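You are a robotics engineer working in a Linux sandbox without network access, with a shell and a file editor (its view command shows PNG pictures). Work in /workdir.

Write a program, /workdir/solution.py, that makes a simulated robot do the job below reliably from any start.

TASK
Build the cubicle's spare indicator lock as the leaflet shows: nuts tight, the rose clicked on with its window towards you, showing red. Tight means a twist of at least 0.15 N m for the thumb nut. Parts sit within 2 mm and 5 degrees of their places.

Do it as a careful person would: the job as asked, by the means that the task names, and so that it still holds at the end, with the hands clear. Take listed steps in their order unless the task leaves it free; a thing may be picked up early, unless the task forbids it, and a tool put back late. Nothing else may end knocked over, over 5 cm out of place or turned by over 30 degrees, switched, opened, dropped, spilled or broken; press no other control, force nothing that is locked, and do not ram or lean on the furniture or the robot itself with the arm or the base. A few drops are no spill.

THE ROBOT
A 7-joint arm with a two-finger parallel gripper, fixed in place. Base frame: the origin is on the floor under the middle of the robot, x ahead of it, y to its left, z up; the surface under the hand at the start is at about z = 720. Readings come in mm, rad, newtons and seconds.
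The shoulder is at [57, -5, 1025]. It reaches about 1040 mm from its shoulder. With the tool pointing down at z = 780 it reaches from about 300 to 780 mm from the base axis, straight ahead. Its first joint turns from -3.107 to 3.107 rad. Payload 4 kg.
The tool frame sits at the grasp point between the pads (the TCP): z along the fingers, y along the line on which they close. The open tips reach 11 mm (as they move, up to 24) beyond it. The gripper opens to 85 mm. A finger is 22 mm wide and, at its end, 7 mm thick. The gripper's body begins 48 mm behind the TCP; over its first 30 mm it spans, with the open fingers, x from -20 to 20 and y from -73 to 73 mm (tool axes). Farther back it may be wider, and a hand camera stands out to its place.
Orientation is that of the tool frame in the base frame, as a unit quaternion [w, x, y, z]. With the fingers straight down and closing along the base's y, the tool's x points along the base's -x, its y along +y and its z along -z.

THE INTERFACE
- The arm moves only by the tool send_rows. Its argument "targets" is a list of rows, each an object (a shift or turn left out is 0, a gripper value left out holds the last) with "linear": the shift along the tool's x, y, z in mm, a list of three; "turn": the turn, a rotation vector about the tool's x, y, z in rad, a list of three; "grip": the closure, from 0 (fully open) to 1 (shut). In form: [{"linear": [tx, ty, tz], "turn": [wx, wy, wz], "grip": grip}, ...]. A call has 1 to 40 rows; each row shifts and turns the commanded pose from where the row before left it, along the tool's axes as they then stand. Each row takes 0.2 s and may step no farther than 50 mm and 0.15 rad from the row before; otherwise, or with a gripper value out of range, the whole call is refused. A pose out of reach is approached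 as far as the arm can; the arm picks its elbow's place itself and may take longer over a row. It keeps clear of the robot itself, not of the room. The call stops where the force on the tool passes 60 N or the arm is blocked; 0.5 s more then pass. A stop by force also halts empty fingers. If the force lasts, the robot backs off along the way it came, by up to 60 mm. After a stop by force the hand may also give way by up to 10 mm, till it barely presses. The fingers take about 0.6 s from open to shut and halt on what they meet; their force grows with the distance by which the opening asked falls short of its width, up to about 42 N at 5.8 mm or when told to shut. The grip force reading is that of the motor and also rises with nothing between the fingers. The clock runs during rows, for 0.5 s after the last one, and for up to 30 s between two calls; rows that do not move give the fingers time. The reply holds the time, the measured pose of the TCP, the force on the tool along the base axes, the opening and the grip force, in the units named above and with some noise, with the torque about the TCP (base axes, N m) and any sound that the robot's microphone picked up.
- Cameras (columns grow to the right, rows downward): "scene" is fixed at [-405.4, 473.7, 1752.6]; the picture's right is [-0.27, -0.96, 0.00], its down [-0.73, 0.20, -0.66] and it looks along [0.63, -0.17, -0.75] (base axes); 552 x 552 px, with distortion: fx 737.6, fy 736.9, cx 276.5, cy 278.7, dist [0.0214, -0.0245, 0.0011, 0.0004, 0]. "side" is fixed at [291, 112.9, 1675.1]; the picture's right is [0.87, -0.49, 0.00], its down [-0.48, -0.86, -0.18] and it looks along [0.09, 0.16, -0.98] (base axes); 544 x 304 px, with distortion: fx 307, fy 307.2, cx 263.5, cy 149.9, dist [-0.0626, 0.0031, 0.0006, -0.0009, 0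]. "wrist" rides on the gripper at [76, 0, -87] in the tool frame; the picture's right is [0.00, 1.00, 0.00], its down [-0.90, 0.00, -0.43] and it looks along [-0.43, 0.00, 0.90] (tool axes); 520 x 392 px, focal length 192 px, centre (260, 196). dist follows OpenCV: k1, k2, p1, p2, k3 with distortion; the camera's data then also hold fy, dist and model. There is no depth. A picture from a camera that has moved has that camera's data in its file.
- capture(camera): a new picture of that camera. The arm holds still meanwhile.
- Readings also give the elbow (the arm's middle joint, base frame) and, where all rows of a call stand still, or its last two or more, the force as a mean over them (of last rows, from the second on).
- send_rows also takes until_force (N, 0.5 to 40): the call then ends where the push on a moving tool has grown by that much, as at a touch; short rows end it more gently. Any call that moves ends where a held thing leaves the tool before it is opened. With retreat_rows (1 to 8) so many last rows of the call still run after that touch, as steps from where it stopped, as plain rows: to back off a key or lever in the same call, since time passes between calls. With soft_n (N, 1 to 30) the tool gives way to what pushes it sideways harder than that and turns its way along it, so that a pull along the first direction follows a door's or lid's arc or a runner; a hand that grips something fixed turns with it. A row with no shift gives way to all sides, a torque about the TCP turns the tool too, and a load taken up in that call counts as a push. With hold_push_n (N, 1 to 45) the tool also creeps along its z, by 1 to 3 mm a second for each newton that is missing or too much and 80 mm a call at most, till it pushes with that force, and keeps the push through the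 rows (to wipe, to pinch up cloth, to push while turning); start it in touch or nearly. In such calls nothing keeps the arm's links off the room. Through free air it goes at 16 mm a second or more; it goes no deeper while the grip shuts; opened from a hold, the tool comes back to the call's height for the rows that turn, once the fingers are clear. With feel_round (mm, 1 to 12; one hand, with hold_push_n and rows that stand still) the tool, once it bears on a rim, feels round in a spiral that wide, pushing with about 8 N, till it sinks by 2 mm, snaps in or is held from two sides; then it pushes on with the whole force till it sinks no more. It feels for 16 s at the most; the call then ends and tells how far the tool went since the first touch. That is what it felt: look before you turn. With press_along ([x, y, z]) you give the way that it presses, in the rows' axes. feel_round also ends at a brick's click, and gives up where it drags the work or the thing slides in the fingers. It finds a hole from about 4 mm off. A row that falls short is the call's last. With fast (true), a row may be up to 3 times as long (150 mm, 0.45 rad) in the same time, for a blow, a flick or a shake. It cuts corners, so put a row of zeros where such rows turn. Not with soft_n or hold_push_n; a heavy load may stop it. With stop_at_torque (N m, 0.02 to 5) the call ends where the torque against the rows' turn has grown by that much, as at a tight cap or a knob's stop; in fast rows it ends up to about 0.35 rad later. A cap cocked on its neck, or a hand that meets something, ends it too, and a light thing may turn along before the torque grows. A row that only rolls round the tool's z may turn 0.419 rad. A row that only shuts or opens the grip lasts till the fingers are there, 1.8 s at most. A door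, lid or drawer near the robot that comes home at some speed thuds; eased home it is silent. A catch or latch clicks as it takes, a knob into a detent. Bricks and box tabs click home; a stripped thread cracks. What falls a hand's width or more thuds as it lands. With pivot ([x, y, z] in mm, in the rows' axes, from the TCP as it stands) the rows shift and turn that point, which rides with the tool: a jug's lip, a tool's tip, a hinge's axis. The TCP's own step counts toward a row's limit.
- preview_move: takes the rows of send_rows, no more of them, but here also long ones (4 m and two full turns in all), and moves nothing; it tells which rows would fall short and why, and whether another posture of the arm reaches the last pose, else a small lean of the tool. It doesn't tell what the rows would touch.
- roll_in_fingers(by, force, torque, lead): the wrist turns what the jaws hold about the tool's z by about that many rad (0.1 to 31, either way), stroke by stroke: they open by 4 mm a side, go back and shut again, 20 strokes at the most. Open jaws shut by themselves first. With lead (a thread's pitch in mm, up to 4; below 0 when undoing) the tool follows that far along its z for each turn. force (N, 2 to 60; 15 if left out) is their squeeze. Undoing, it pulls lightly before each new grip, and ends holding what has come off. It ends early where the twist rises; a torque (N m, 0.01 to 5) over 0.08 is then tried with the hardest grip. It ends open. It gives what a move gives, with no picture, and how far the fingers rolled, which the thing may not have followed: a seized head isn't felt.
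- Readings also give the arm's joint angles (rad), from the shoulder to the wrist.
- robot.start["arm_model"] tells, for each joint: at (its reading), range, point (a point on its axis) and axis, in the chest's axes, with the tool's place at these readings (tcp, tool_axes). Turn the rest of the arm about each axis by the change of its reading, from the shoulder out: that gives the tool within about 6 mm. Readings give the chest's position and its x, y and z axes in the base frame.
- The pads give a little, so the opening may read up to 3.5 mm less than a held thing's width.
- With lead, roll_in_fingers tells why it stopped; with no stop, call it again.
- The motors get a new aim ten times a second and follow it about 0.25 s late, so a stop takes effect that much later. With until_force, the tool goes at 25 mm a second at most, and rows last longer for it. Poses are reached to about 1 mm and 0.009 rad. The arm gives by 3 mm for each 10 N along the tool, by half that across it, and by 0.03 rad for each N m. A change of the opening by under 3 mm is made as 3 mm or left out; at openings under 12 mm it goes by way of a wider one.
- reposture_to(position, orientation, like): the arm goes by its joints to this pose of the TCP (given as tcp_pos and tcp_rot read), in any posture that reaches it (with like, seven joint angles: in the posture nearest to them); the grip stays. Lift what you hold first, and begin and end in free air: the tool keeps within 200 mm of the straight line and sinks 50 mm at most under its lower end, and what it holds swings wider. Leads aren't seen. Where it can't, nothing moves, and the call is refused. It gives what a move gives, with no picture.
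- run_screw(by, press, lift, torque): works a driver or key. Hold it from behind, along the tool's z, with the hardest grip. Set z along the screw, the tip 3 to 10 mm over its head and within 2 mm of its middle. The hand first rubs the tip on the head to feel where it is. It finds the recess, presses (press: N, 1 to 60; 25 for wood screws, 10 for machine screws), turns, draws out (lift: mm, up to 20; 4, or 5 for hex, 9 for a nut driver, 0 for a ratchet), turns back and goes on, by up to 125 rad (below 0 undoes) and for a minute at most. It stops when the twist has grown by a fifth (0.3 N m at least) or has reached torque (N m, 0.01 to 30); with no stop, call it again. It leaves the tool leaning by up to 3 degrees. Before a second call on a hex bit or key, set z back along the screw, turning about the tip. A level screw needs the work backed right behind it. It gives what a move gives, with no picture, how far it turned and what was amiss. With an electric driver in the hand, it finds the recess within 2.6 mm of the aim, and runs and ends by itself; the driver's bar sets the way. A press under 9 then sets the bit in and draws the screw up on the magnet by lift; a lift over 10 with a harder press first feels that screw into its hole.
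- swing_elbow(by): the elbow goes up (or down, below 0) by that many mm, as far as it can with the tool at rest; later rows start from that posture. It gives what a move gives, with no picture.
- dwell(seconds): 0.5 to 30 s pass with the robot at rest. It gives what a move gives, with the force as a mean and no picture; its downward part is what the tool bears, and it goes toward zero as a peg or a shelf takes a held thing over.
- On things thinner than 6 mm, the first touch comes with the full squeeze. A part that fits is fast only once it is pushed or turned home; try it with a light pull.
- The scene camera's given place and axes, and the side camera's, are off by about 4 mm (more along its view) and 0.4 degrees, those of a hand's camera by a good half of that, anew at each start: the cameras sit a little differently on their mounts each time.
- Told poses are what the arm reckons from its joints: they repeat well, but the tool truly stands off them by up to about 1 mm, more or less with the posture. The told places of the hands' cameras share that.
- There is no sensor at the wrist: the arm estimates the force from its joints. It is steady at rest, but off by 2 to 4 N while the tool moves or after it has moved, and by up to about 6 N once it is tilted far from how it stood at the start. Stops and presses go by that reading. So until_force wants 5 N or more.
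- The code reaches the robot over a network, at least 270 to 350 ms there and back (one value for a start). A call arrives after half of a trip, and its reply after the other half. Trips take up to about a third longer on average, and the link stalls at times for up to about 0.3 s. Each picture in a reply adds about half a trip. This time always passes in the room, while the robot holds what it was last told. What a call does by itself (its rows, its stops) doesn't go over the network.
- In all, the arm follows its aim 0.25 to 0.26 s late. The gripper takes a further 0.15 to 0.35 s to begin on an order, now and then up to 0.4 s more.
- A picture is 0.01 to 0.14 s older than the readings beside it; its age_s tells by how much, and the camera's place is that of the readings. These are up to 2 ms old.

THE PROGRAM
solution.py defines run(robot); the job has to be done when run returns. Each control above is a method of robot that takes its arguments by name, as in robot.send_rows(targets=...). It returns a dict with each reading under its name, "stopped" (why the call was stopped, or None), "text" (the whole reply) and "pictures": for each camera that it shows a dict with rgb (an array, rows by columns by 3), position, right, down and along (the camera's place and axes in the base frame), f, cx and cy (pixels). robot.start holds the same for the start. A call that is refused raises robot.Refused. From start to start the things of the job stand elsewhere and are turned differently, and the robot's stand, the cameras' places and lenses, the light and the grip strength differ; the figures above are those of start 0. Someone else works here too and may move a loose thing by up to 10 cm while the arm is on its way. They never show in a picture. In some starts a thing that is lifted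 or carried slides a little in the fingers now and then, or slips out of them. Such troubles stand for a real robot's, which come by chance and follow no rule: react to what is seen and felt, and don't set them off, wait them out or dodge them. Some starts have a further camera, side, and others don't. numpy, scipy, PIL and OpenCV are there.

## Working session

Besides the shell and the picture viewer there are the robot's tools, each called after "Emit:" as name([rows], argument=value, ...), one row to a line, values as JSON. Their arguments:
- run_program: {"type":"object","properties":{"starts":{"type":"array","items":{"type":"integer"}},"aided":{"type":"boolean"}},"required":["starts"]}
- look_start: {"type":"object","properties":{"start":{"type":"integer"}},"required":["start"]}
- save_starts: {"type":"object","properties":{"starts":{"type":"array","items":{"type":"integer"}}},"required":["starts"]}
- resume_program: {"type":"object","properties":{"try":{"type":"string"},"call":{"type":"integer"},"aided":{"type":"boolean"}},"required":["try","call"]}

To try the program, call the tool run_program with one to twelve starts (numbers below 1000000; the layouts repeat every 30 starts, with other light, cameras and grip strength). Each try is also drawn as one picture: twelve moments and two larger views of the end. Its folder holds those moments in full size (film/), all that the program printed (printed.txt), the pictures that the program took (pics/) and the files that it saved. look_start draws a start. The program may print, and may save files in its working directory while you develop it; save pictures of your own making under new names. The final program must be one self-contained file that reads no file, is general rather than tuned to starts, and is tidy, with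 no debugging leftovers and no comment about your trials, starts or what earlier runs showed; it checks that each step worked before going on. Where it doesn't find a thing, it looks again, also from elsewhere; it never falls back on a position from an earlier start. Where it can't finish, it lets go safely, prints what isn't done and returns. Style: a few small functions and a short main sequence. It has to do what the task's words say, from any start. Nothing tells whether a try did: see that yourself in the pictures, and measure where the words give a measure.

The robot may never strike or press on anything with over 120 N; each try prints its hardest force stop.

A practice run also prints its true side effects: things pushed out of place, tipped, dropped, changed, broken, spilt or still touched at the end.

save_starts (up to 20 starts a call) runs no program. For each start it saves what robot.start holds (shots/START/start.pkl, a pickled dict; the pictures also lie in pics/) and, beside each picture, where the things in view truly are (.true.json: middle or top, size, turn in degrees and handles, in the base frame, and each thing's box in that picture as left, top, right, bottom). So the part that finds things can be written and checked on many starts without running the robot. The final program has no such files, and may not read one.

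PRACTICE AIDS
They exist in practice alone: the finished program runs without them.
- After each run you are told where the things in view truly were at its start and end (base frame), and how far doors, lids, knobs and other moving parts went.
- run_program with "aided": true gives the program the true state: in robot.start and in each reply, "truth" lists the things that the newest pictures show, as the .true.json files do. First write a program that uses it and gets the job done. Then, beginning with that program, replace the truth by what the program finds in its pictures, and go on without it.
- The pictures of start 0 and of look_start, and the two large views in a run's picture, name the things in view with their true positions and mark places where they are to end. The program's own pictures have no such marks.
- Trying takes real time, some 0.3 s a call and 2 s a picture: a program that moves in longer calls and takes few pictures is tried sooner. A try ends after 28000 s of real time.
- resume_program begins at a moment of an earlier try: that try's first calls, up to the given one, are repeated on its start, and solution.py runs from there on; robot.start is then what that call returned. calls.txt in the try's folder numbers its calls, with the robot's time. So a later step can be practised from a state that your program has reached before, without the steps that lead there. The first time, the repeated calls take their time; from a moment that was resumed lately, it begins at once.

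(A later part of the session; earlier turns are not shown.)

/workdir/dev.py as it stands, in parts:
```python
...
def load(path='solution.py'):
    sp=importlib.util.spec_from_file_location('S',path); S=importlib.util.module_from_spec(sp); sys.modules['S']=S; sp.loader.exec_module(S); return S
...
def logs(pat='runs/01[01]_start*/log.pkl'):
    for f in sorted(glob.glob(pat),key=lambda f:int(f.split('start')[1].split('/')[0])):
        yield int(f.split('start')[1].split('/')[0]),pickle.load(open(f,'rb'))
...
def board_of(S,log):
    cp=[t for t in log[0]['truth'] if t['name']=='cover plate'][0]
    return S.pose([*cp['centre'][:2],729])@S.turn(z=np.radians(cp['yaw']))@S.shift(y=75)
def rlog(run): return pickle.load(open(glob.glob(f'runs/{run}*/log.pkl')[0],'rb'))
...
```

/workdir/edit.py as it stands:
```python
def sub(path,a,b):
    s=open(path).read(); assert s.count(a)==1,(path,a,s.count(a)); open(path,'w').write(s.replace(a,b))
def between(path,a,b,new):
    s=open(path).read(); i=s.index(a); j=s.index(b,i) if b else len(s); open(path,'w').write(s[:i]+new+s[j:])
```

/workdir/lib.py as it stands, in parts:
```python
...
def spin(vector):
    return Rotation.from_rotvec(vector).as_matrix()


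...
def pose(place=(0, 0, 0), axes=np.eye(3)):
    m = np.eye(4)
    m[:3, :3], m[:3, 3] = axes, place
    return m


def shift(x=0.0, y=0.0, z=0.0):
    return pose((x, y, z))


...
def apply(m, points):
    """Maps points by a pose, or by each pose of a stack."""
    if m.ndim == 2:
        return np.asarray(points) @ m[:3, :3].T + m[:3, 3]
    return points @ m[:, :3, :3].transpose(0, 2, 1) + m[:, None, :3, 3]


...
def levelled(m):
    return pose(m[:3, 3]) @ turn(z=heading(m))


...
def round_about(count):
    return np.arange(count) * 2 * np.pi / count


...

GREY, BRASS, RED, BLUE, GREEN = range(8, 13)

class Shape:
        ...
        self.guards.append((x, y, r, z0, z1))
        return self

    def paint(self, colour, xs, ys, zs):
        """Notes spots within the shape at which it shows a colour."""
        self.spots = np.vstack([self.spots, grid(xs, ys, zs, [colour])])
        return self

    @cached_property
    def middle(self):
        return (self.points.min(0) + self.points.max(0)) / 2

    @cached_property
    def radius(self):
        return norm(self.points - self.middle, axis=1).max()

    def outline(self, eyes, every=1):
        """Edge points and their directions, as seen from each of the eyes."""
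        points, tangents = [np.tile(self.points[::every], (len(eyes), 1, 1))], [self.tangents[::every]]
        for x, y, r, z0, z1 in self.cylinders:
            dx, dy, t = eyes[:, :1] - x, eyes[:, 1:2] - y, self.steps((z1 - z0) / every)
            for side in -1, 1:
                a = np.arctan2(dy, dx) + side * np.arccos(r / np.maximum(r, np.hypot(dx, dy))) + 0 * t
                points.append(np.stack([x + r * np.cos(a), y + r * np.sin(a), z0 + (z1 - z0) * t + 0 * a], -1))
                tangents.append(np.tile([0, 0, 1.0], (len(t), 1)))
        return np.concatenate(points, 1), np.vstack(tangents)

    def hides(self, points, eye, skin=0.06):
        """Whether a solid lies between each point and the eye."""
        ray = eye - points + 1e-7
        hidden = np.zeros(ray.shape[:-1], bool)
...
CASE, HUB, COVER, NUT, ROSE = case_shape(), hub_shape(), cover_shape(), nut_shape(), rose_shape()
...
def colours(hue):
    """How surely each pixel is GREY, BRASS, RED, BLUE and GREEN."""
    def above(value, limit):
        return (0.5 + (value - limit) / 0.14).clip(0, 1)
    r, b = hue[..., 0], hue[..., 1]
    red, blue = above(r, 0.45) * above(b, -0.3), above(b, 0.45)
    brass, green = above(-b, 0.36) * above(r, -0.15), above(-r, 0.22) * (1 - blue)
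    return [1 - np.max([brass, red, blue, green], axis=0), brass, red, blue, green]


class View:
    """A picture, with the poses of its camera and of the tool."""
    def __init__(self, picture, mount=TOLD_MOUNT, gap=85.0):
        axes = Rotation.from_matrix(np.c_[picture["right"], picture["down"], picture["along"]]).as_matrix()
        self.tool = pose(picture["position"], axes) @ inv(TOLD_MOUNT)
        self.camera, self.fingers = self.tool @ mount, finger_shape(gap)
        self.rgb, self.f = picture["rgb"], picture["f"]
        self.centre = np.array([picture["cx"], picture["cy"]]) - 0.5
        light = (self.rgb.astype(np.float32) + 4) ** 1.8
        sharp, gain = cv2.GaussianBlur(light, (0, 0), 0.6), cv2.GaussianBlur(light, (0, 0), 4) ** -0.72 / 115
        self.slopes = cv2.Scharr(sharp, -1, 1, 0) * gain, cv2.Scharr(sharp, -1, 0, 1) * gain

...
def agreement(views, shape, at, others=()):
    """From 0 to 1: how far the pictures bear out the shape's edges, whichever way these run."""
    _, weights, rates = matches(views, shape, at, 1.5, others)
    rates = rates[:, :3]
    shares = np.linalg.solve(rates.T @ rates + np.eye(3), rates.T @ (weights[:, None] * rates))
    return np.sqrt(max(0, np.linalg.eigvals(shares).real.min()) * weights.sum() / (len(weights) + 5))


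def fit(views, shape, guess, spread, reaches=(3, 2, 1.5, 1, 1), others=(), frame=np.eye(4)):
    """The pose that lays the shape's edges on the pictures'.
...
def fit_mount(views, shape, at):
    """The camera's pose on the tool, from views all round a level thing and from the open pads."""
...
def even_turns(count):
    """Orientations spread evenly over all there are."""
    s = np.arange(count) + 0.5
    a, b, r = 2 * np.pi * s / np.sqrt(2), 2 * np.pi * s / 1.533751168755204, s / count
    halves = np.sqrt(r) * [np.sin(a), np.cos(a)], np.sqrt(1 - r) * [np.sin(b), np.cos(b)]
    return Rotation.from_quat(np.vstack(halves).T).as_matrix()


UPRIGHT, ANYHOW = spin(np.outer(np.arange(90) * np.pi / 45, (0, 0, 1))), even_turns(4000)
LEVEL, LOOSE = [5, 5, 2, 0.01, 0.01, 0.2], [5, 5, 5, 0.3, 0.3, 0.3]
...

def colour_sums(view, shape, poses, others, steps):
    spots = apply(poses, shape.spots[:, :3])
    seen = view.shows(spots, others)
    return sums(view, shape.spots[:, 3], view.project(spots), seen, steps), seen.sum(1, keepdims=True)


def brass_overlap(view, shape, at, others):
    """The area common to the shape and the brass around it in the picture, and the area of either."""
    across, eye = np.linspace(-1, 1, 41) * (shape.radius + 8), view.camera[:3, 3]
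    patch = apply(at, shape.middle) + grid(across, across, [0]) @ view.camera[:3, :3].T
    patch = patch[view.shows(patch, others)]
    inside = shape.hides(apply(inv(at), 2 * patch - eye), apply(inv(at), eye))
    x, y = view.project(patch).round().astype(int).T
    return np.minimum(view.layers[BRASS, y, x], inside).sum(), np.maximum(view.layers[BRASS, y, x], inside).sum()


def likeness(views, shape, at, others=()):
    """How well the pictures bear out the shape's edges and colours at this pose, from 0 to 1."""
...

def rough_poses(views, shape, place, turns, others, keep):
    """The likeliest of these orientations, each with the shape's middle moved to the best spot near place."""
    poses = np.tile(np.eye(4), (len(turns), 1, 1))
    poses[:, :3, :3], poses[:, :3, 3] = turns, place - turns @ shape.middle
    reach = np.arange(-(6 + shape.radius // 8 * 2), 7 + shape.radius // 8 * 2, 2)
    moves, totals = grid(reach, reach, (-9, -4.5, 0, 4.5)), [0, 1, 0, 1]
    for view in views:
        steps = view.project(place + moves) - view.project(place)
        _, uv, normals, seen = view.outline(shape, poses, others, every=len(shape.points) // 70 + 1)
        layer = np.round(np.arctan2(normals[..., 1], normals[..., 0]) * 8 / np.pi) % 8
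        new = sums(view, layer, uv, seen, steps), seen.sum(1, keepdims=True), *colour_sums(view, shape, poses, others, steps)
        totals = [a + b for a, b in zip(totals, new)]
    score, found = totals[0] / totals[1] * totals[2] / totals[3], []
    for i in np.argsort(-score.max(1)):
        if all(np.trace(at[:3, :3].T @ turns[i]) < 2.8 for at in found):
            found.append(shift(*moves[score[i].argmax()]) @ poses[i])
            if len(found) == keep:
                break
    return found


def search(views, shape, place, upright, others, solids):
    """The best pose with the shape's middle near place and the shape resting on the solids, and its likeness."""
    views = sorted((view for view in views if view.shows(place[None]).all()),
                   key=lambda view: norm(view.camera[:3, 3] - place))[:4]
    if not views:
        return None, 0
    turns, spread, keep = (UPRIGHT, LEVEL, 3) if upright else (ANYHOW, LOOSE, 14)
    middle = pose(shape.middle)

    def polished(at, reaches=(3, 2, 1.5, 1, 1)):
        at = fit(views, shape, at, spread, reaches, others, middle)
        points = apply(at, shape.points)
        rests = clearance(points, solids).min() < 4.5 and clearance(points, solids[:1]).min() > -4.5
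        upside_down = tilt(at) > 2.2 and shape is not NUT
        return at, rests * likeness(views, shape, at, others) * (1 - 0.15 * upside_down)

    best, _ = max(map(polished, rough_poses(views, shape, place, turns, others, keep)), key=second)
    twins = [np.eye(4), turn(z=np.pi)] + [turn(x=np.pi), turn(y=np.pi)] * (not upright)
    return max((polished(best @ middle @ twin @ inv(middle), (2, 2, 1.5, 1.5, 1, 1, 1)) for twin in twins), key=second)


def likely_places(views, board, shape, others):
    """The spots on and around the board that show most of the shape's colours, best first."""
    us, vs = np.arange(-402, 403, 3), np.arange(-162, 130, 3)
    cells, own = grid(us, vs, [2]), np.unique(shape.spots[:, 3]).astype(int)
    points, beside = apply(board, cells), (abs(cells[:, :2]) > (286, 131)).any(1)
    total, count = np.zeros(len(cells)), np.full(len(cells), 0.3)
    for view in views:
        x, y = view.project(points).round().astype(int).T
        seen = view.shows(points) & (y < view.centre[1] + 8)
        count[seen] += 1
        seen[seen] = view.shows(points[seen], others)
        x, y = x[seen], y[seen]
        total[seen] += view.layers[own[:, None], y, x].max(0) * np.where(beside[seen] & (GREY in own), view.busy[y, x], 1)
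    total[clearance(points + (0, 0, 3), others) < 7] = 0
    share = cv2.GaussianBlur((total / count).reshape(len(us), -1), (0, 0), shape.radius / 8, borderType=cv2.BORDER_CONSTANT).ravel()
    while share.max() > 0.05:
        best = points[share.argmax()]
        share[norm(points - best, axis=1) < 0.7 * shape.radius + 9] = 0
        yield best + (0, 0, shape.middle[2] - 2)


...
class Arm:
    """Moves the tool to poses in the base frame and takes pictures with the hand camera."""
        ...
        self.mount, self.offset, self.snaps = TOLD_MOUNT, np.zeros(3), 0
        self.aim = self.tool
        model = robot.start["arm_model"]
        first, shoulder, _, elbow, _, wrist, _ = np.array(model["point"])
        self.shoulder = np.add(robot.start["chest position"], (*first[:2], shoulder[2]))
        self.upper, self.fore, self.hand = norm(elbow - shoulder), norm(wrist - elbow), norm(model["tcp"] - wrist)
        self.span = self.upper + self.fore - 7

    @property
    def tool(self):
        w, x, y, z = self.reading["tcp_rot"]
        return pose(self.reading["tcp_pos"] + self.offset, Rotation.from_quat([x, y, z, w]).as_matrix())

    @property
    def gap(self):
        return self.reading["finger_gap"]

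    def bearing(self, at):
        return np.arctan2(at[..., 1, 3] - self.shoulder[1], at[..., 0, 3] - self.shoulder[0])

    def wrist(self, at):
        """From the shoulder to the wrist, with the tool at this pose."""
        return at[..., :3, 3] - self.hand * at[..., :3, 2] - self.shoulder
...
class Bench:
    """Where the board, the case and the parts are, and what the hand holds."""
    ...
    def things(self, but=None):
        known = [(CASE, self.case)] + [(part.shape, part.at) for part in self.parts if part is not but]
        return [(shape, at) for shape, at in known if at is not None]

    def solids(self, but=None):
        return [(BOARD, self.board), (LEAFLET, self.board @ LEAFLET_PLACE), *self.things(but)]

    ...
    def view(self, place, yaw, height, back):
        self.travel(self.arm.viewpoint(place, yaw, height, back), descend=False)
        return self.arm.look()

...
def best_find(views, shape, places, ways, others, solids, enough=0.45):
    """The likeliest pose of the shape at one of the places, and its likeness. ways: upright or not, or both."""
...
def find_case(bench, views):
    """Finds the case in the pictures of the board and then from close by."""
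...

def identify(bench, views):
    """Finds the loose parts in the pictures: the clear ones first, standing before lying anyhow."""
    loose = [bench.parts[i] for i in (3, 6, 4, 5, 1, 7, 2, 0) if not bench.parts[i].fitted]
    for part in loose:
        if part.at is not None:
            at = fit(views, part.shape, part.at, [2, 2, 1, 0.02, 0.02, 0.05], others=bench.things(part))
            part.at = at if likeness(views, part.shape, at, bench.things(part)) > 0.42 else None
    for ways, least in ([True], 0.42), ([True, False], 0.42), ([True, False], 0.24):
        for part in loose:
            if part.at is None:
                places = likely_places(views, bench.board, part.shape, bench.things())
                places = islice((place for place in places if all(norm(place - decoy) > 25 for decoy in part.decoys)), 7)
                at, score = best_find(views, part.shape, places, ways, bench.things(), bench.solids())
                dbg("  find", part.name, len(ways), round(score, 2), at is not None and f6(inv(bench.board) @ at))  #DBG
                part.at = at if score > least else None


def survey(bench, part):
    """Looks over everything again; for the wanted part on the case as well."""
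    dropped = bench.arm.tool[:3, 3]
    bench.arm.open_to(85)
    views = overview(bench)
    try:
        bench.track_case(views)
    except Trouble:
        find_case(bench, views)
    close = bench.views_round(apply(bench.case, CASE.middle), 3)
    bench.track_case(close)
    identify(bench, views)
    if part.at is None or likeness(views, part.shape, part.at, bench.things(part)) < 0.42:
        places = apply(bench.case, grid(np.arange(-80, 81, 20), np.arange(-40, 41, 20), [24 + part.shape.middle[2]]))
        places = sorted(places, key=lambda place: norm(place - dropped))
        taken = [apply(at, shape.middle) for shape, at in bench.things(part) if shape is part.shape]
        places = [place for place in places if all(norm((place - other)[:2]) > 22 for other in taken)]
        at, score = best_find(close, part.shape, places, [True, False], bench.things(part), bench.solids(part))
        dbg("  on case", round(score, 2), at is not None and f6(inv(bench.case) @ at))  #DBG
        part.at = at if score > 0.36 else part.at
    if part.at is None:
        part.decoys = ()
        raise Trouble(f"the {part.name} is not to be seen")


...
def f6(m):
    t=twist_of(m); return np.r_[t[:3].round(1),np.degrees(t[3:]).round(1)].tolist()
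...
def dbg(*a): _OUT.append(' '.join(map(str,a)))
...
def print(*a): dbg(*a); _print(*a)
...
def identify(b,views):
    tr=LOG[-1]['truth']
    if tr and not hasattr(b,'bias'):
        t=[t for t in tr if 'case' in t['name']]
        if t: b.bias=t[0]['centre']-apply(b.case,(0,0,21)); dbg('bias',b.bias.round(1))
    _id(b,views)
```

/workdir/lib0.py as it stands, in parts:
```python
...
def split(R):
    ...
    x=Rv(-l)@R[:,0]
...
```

```bash
cd /workdir; python3 - <<'E'
from edit import *
f='src/d_vision.py'
between(f,'''    @cached_property
    def layers''','''    @cached_property
    def busy''','''    @cached_property
    def colours(self):
        return colours(hues(self.rgb))

    def layers(self, coarse):
        """Maps of the colours, then of the edges in eight directions, shrunk by that factor."""
        if coarse not in self.maps:
            (gx, gy), angles, brush = self.slopes, np.arange(8) * np.pi / 8, np.ones((2 * coarse + 1,) * 2)
            total = (gx ** 2 + gy ** 2).sum(-1) + 1e-6
            edges = [((gx * np.cos(a) + gy * np.sin(a)) ** 2).sum(-1) ** 2 / total / (total + 0.25) for a in angles]
            edges = [cv2.GaussianBlur(cv2.dilate(e, brush), (0, 0), 0.8 * coarse) for e in edges]
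            self.maps[coarse] = np.array([layer[::coarse, ::coarse] for layer in (*self.colours, *edges)], np.float32)
        return self.maps[coarse]

''')
between(f,'''    @cached_property
    def hues''','''    @cached_property
    def colours''','')
sub(f,'self.rgb, self.f = picture["rgb"], picture["f"]','self.rgb, self.f, self.maps = picture["rgb"], picture["f"], {}')
sub(f,'    return [1 - np.max([brass, red, blue, green], axis=0), brass, red, blue, green]','    return np.array([1 - np.max([brass, red, blue, green], axis=0), brass, red, blue, green])')
sub('src/b_shape.py','GREY, BRASS, RED, BLUE, GREEN = range(8, 13)','GREY, BRASS, RED, BLUE, GREEN, EDGES = range(6)')
f='src/e_search.py'
between(f,'UPRIGHT, ANYHOW =','def colour_sums','''@cache
def resting_turns(shape):
    """Some thousands of orientations in which the shape may lie: none that holds its middle high."""
    def low(turns):
        heights = ((shape.middle - shape.points[::3]) @ turns[:, 2].T).max(0)
        return turns[heights < heights.min() + 14]
    return low(even_turns(4000 * 4000 // len(low(even_turns(4000)))))


UPRIGHT = spin(np.outer(round_about(90), (0, 0, 1)))
LEVEL, LOOSE = [5, 5, 2, 0.01, 0.01, 0.2], [5, 5, 5, 0.3, 0.3, 0.3]


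def sums(view, layer, uv, seen, steps, coarse=1):
    """For each pose and each step across the picture: the sum of the layers under the pose's points."""
    layers, uv, steps = view.layers(coarse), (uv / coarse).round(), (steps / coarse).round().astype(np.int32)
    _, height, width = layers.shape
    cells = (layer * height + uv[..., 1]) * width + uv[..., 0]
    cells, columns = np.unique(cells[seen].astype(np.int32), return_inverse=True)
    counts = csr_matrix((np.ones(len(columns), np.float32), (np.nonzero(seen)[0], columns)), (len(uv), len(cells)))
    return np.hstack([counts @ layers.take(cells[:, None] + some @ (1, width), mode="clip")
                      for some in np.array_split(steps, len(steps) // 50 + 1)])


''')
sub(f,'''    return np.minimum(view.layers[BRASS, y, x], inside).sum(), np.maximum(view.layers[BRASS, y, x], inside).sum()''','''    return np.minimum(view.colours[BRASS, y, x], inside).sum(), np.maximum(view.colours[BRASS, y, x], inside).sum()''')
sub(f,'view.layers[own[:, None], y, x]','view.colours[own[:, None], y, x]')
sub(f,'def rough_poses(views, shape, place, turns, others, keep):','def rough_poses(views, shape, place, turns, others, keep, coarse):')
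sub(f,'''    reach = np.arange(-(6 + shape.radius // 8 * 2), 7 + shape.radius // 8 * 2, 2)
''','''    reach = 2 * coarse * np.arange(-1, 1.01, 1 / np.ceil((3 + shape.radius // 8) / coarse)) * np.ceil((3 + shape.radius // 8) / coarse)
''')
sub(f,'''    reach = 2 * coarse * np.arange(-1, 1.01, 1 / np.ceil((3 + shape.radius // 8) / coarse)) * np.ceil((3 + shape.radius // 8) / coarse)
''','''    count = np.ceil((3 + shape.radius // 8) / coarse)
    reach = 2 * coarse * np.arange(-count, count + 1)
''')
sub(f,'''        layer = np.round(np.arctan2(normals[..., 1], normals[..., 0]) * 8 / np.pi) % 8
        new = sums(view, layer, uv, seen, steps), seen.sum(1, keepdims=True), *colour_sums(view, shape, poses, others, steps)
        totals = [a + b for a, b in zip(totals, new)]
''','''        layer = EDGES + np.round(np.arctan2(normals[..., 1], normals[..., 0]) * 8 / np.pi) % 8
        edges = sums(view, layer, uv, seen, steps, coarse), seen.sum(1, keepdims=True)
        totals = [a + b for a, b in zip(totals, edges + colour_sums(view, shape, poses, others, steps))]
''')
sub(f,'''    turns, spread, keep = (UPRIGHT, LEVEL, 3) if upright else (ANYHOW, LOOSE, 14)
    middle = pose(shape.middle)

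    def polished(at, reaches=(3, 2, 1.5, 1, 1)):''','''    turns, spread, keep = (UPRIGHT, LEVEL, 3) if upright else (resting_turns(shape), LOOSE, 14)
    middle, coarse = pose(shape.middle), 1 if upright or shape.radius < 24 else 2

    def polished(at, reaches=(4, 4)[:2 * coarse - 2] + (3, 2, 1.5, 1, 1)):''')
sub(f,'rough_poses(views, shape, place, turns, others, keep)), key','rough_poses(views, shape, place, turns, others, keep, coarse)), key')
f='src/g_bench.py'
between(f,'def identify','def survey','''def identify(bench, views):
    """Finds the loose parts in the pictures: first where they were, then standing, then lying anyhow."""
    loose = [bench.parts[i] for i in (3, 6, 4, 5, 1, 7, 2, 0) if not bench.parts[i].fitted]
    for part in loose:
        if part.at is not None:
            at = fit(views, part.shape, part.at, [2, 2, 1, 0.02, 0.02, 0.05], others=bench.things(part))
            part.at = at if likeness(views, part.shape, at, bench.things(part)) > part.certain else None
    for ways in [True], [True, False]:
        for part in loose:
            if part.at is None:
                places = likely_places(views, bench.board, part.shape, bench.things())
                places = islice((place for place in places if all(norm(place - decoy) > 25 for decoy in part.decoys)), 7)
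                at, score = best_find(views, part.shape, places, ways, bench.things(), bench.solids(), part.certain + 0.06)
                dbg("  find", part.name, len(ways), round(score, 2), at is not None and f6(inv(bench.board) @ at))  #DBG
                part.at = at if score > part.certain - 0.1 * (False in ways) else None


''')
sub(f,'bench.things(part)) < 0.42:','bench.things(part)) < part.certain - 0.05:')
sub(f,'''        at, score = best_find(close, part.shape, places, [True, False], bench.things(part), bench.solids(part))
''','''        at, score = best_find(close, part.shape, places, [True, False], bench.things(part), bench.solids(part), 0.42)
''')
sub(f,'''part.at = at if score > 0.36 else part.at''','''part.at = at if score > part.certain else part.at''')
sub('src/c_parts.py','''    @cached_property
    def grasps(self):''','''    @property
    def certain(self):
        """The likeness above which a find is trusted. Hub and nuts look much alike."""
        return 0.4 if self.shape in (HUB, NUT) else 0.3

    @cached_property
    def grasps(self):''')
E
grep -n "hues\|layers" src/*.py; ./mk.sh lib.py tail.py; export OMP_NUM_THREADS=1 OPENBLAS_NUM_THREADS=1; (timeout 550 python3 -u t26.py 015_start50 015_start82 015_start47 013_start33 015_start36 015_start31 > v/a.txt 2>&1 &  timeout 550 python3 -u t12.py 0 1 2 3 4 8 11 12 17 19 24 26 > v/b.txt 2>&1; wait); cat v/a.txt v/b.txt
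```

```text
src/d_vision.py:3:def hues(rgb):
src/d_vision.py:34:        return colours(hues(self.rgb))
src/d_vision.py:36:    def layers(self, coarse):
src/e_search.py:25:    """For each pose and each step across the picture: the sum of the layers under the pose's points."""
src/e_search.py:26:    layers, uv, steps = view.layers(coarse), (uv / coarse).round(), (steps / coarse).round().astype(np.int32)
src/e_search.py:27:    _, height, width = layers.shape
src/e_search.py:31:    return np.hstack([counts @ layers.take(cells[:, None] + some @ (1, width), mode="clip")
src/e_search.py:132:    green = colours(hues(cv2.remap(picture["rgb"], uv.astype(np.float32), None, cv2.INTER_LINEAR)))[-1] > 0.5
015_start50 case 0.35 61s cover:1/0.65 disc:1/0.47 nut:1/0.62 nut:1/0.28 hub:1/0.26 rose:1/0.56 bar:1/0.49 block:1/0.48 nut:2/0.47 hub:2/0.40
015_start82 case 0.3 12s cover:1/0.64 disc:1/0.66 nut:1/0.68 nut:1/0.63 hub:1/0.51 rose:1/0.49 bar:1/0.57 block:1/0.38
015_start47 case 0.41 34s cover:1/0.56 disc:1/0.20 nut:1/0.61 nut:1/0.58 hub:1/0.50 rose:1/0.44 bar:1/0.40 block:1/0.13 disc:2/0.48 block:2/0.50
013_start33 case 0.39 52s cover:1/0.64 disc:1/0.70 nut:1/0.44 nut:1/0.38 hub:1/0.31 rose:1/0.58 bar:1/0.47 block:1/0.20 nut:2/0.54 hub:2/0.39 block:2/0.50
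    left nut e8 T0/0
015_start36 case 0.33 26s cover:1/0.53 disc:1/0.62 nut:1/0.60 nut:1/0.69 hub:1/0.30 rose:1/0.54 bar:1/0.41 block:1/0.54 hub:2/0.38
015_start31 case 0.31 23s cover:1/0.53 disc:1/0.52 nut:1/0.67 nut:1/0.60 hub:1/0.33 rose:1/0.50 bar:1/0.32 block:1/0.50 hub:2/0.33
start 0 rough case [-6.0, 53.9, -1.3, 0.4, 2.9, 2.0] 0.2 case on board [0.06, 49.61, -0.0, 0.0, -0.0, 0.07] 0.31
      31s cover:U0.45 disc:U0.53 nut:U0.66 nut:U0.64 hub:U0.54 rose:U0.44 bar:U0.34 block:U0.60
start 1 rough case [-4.2, 52.9, -0.0, 1.2, 0.5, -0.1] 0.3 case on board [-0.23, 50.28, -0.01, -0.0, -0.0, -0.14] 0.33
      24s cover:U0.54 disc:U0.55 nut:U0.59 nut:U0.56 hub:U0.43 rose:U0.47 bar:U0.38 block:U0.49
start 2 rough case [-6.2, 54.4, -0.6, 0.0, -1.1, 1.5] 0.25 case on board [-0.64, 50.03, 0.0, 0.0, -0.0, -0.04] 0.45
      37s cover:U0.64 disc:U0.73 nut:U0.64 nut:U0.67 hub:U0.59 rose:U0.18 bar:U0.47 block:U0.54 rose:U0.51
start 3 rough case [-5.7, 52.6, -0.2, -0.3, -0.9, -0.2] 0.21 case on board [-0.76, 50.37, -0.0, -0.0, -0.0, 0.01] 0.39
      70s cover:U0.58 disc:U0.67 nut:U0.56 nut:U0.38 hub:U0.32 rose:U0.60 bar:U0.45 block:U0.19 nut:U0.48 hub:U0.44 block:U0.47
start 4 rough case [-2.7, 53.5, 0.2, -0.8, -0.3, 0.4] 0.31 case on board [-0.52, 49.84, -0.0, 0.0, -0.01, -0.13] 0.46
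      28s cover:U0.50 disc:U0.67 nut:U0.58 nut:U0.30 hub:U0.43 rose:U0.55 bar:U0.40 block:U0.63 nut:U0.51
start 8 rough case [-2.0, 51.9, -1.4, -1.1, 0.5, 0.4] 0.37 case on board [0.38, 50.47, -0.01, -0.0, -0.0, 0.16] 0.48
      21s cover:U0.54 disc:U0.59 nut:U0.52 nut:U0.41 hub:U0.48 rose:U0.55 bar:U0.44 block:U0.48
start 11 rough case [-2.8, 53.7, 1.4, -1.4, -0.1, -0.2] 0.27 case on board [-0.91, 49.9, -0.0, 0.0, 0.0, -0.03] 0.48
      39s cover:U0.56 disc:U0.65 nut:U0.63 nut:U0.68 hub:U0.31 rose:U0.50 bar:U0.46 block:U0.19 hub:U0.45 block:U0.47
start 12 rough case [-4.8, 52.5, -0.6, -1.2, 0.9, 0.7] 0.25 case on board [-0.86, 49.67, 0.0, -0.0, 0.0, -0.08] 0.45
      23s cover:U0.59 disc:U0.15 nut:U0.67 nut:U0.63 hub:U0.45 rose:U0.55 bar:U0.49 block:U0.54 disc:U0.48
start 17 rough case [-5.7, 54.5, -3.9, -1.4, 2.0, 1.9] 0.19 case on board [0.4, 51.08, -0.01, -0.0, -0.0, -0.28] 0.18
      35s cover:U0.48 disc:U0.27 nut:U0.54 nut:U0.56 hub:U0.52 rose:U0.43 bar:U0.37 block:U0.19 disc:U0.46 block:U0.42
start 19 rough case [-4.0, 53.6, -2.1, -0.0, -0.6, 2.0] 0.19 case on board [-0.75, 50.22, -0.0, 0.0, -0.0, -0.13] 0.41
      53s cover:U0.54 disc:U0.63 nut:U0.37 nut:U0.37 hub:U0.45 rose:U0.52 bar:U0.44 block:U0.59 nut:U0.52 nut:U0.44
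start 24 rough case [-4.7, 52.9, 4.0, 0.7, -1.4, 0.4] 0.22 case on board [-0.7, 50.5, -0.01, -0.0, -0.0, 0.04] 0.43
      48s cover:U0.59 disc:U0.74 nut:U0.60 nut:U0.58 hub:U0.38 rose:U0.45 bar:U0.45 block:U0.55 hub:U0.39
start 26 rough case [-4.3, 51.6, 0.3, -0.1, 0.2, 0.5] 0.31 case on board [0.02, 48.86, -0.02, -0.0, -0.0, -0.01] 0.38
      74s cover:U0.51 disc:U0.29 nut:U0.62 nut:U0.66 hub:U0.33 rose:U0.55 bar:U0.44 block:U0.48 disc:U0.56 hub:U0.43
```

```bash
cd /workdir; export OMP_NUM_THREADS=1 OPENBLAS_NUM_THREADS=1; cat > t27.py <<'E'
from dev import *
import time,sys
S=load('lib.py'); np.set_printoptions(precision=1,suppress=True,linewidth=200); inv=S.inv; norm=S.norm
class R: pass
S.dbg=lambda *a: out.append(a)
def sets():
    for run in '015_start50 015_start82 015_start47 013_start33 015_start36 015_start31 013_start52 012_start35'.split():
        L=rlog(run); ov=[x for x in L if 'overview' in x['tag']][:8]; yield run,L[1]['board'],ov,board_of(S,[x for x in L if x['truth'] and any('cover' in t['name'] for t in x['truth'])]),[x for x in L if x['tag'][1]=='calibrate']
    for s,log in logs(): yield s,board_of(S,log)@S.shift(4,-4,0),[r for r in log if r['tag']=='sv'],board_of(S,log),None
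for i,(run,board,ov,B,cal) in enumerate(sets()):
    if i%2!=int(sys.argv[1]): continue
    r=R(); r.start=pickle.load(open('shots/0/start.pkl','rb')); b=S.Bench(S.Arm(r)); out=[]; b.board=board; t0=time.time()
    views=[S.View(x['pic']) for x in ov]; S.find_case(b,views); s0=out.pop()[-1]
    pl=[p+(0,0,6) for p in S.islice(S.likely_places(views,b.board,S.COVER,b.things()),2)]
    at,sc=S.best_find(views,S.COVER,pl,[True],b.things(),b.solids()); msg=''
    if cal:
        close=[S.View(x['pic']) for x in cal]; a2,m=S.fit_mount(close,S.COVER,S.levelled(at)); msg=[round(S.agreement([v],S.COVER,a2),2) for v in close]
    print(run,'case',s0,np.array(f6(inv(B)@b.case))[[0,1,5]],'place',S.apply(inv(B),pl[0])[:2]-(0,-75),'cover',round(sc,2),np.array(f6(inv(B@S.shift(0,-75,8))@at))[[0,1,2,5]],*map(float,msg),f'{time.time()-t0:.0f}s',flush=True)
E
(timeout 550 python3 -u t27.py 0 > v/a.txt 2>&1 &  timeout 550 python3 -u t27.py 1 > v/b.txt 2>&1; wait); cat v/a.txt v/b.txt
```

```text
015_start50 case 0.35 [-0.3 48.   0.4] place [ 4.5 -2.3] cover 0.15 [-28.4  -1.9   2.6 180. ] 0.32 0.35 0.28 0.24 0.2 14s
015_start47 case 0.41 [ 0.8 50.4  0.1] place [ 6.7 -1.3] cover 0.48 [ 0.6 -0.   1.3  0.1] 0.55 0.51 0.65 0.72 0.46 11s
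015_start36 case 0.33 [-2.4 50.5  0.5] place [ 5.9 -3.4] cover 0.36 [-2.1 -0.8 -2.2 -0.1] 0.65 0.62 0.65 0.68 0.59 12s
013_start52 case 0.31 [ 0.3 52.6 -0.2] place [ 5.5 -1.1] cover 0.32 [-0.7 -1.6 -6.3 -0.1] 0.6 0.67 0.68 0.69 0.6 12s
0 case 0.2 [-2.  49.9  2. ] place [-2. -1.] cover 0.22 [ 1.8 -1.6 -7.8  1.3] 13s
2 case 0.25 [-2.2 50.4  1.5] place [ 7. -4.] cover 0.29 [ 0.4 -0.9 -1.   1.4] 14s
4 case 0.31 [ 1.3 49.5  0.4] place [10. -4.] cover 0.46 [ 0.9  1.2 -0.8  0. ] 12s
8 case 0.37 [ 2.  47.9  0.4] place [13. -4.] cover 0.47 [ 2.1 -1.1 -2.  -0.5] 12s
12 case 0.25 [-0.8 48.5  0.6] place [ 4. -1.] cover 0.28 [-3.8 -0.3 -3.4  1.6] 12s
19 case 0.19 [ 0.  49.6  2. ] place [ 7. -4.] cover 0.25 [ 0.4  0.5 -4.3  0.9] 14s
24 case 0.22 [-0.7 48.9  0.4] place [ 4. -4.] cover 0.33 [-0.2  1.5 -1.6 -0.4] 14s
015_start82 case 0.3 [ 1.9 51.9  0.9] place [ 9.5 -1.3] cover 0.31 [ 2.1  1.5 -4.   1.6] 0.59 0.67 0.71 0.68 0.61 13s
013_start33 case 0.39 [-0.8 50.  -0.1] place [ 6.7 -1.3] cover 0.4 [-0.9 -1.2 -5.1 -0.1] 0.59 0.7 0.68 0.67 0.57 11s
015_start31 case 0.31 [-2.7 49.9  0.8] place [ 8.  -3.9] cover 0.4 [-2.1 -2.5 -0.   0.3] 0.61 0.64 0.65 0.62 0.51 13s
012_start35 case 0.41 [-1.6 50.7  0.1] place [ 6.7 -2. ] cover 0.37 [-1.8  0.5 -4.5  0.9] 0.65 0.76 0.8 0.75 0.64 12s
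1 case 0.3 [-0.2 48.9 -0.1] place [ 7. -4.] cover 0.43 [-0.1 -1.8  0.2 -0.1] 12s
3 case 0.21 [-1.7 48.6 -0.2] place [ 7. -4.] cover 0.38 [ 0.3 -0.8 -4.2  0.5] 12s
6 case 0.19 [-0.5 47.6  2. ] place [10. -4.] cover 0.26 [-0.9 -3.6 -1.4 -0. ] 14s
11 case 0.27 [ 1.2 49.7 -0.2] place [ 4. -1.] cover 0.3 [-1.1  2.7 -0.7  0.2] 13s
17 case 0.19 [-1.7 50.5  1.8] place [10. -1.] cover 0.25 [-0.4  1.2 -0.3  2.3] 13s
20 case 0.32 [ 1.1 50.1  0.9] place [10. -1.] cover 0.43 [ 1.5  2.1 -6.4 -0.1] 14s
26 case 0.31 [-0.3 47.6  0.5] place [ 7. -4.] cover 0.36 [ 2.1 -0.1 -1.6  0.3] 14s
```

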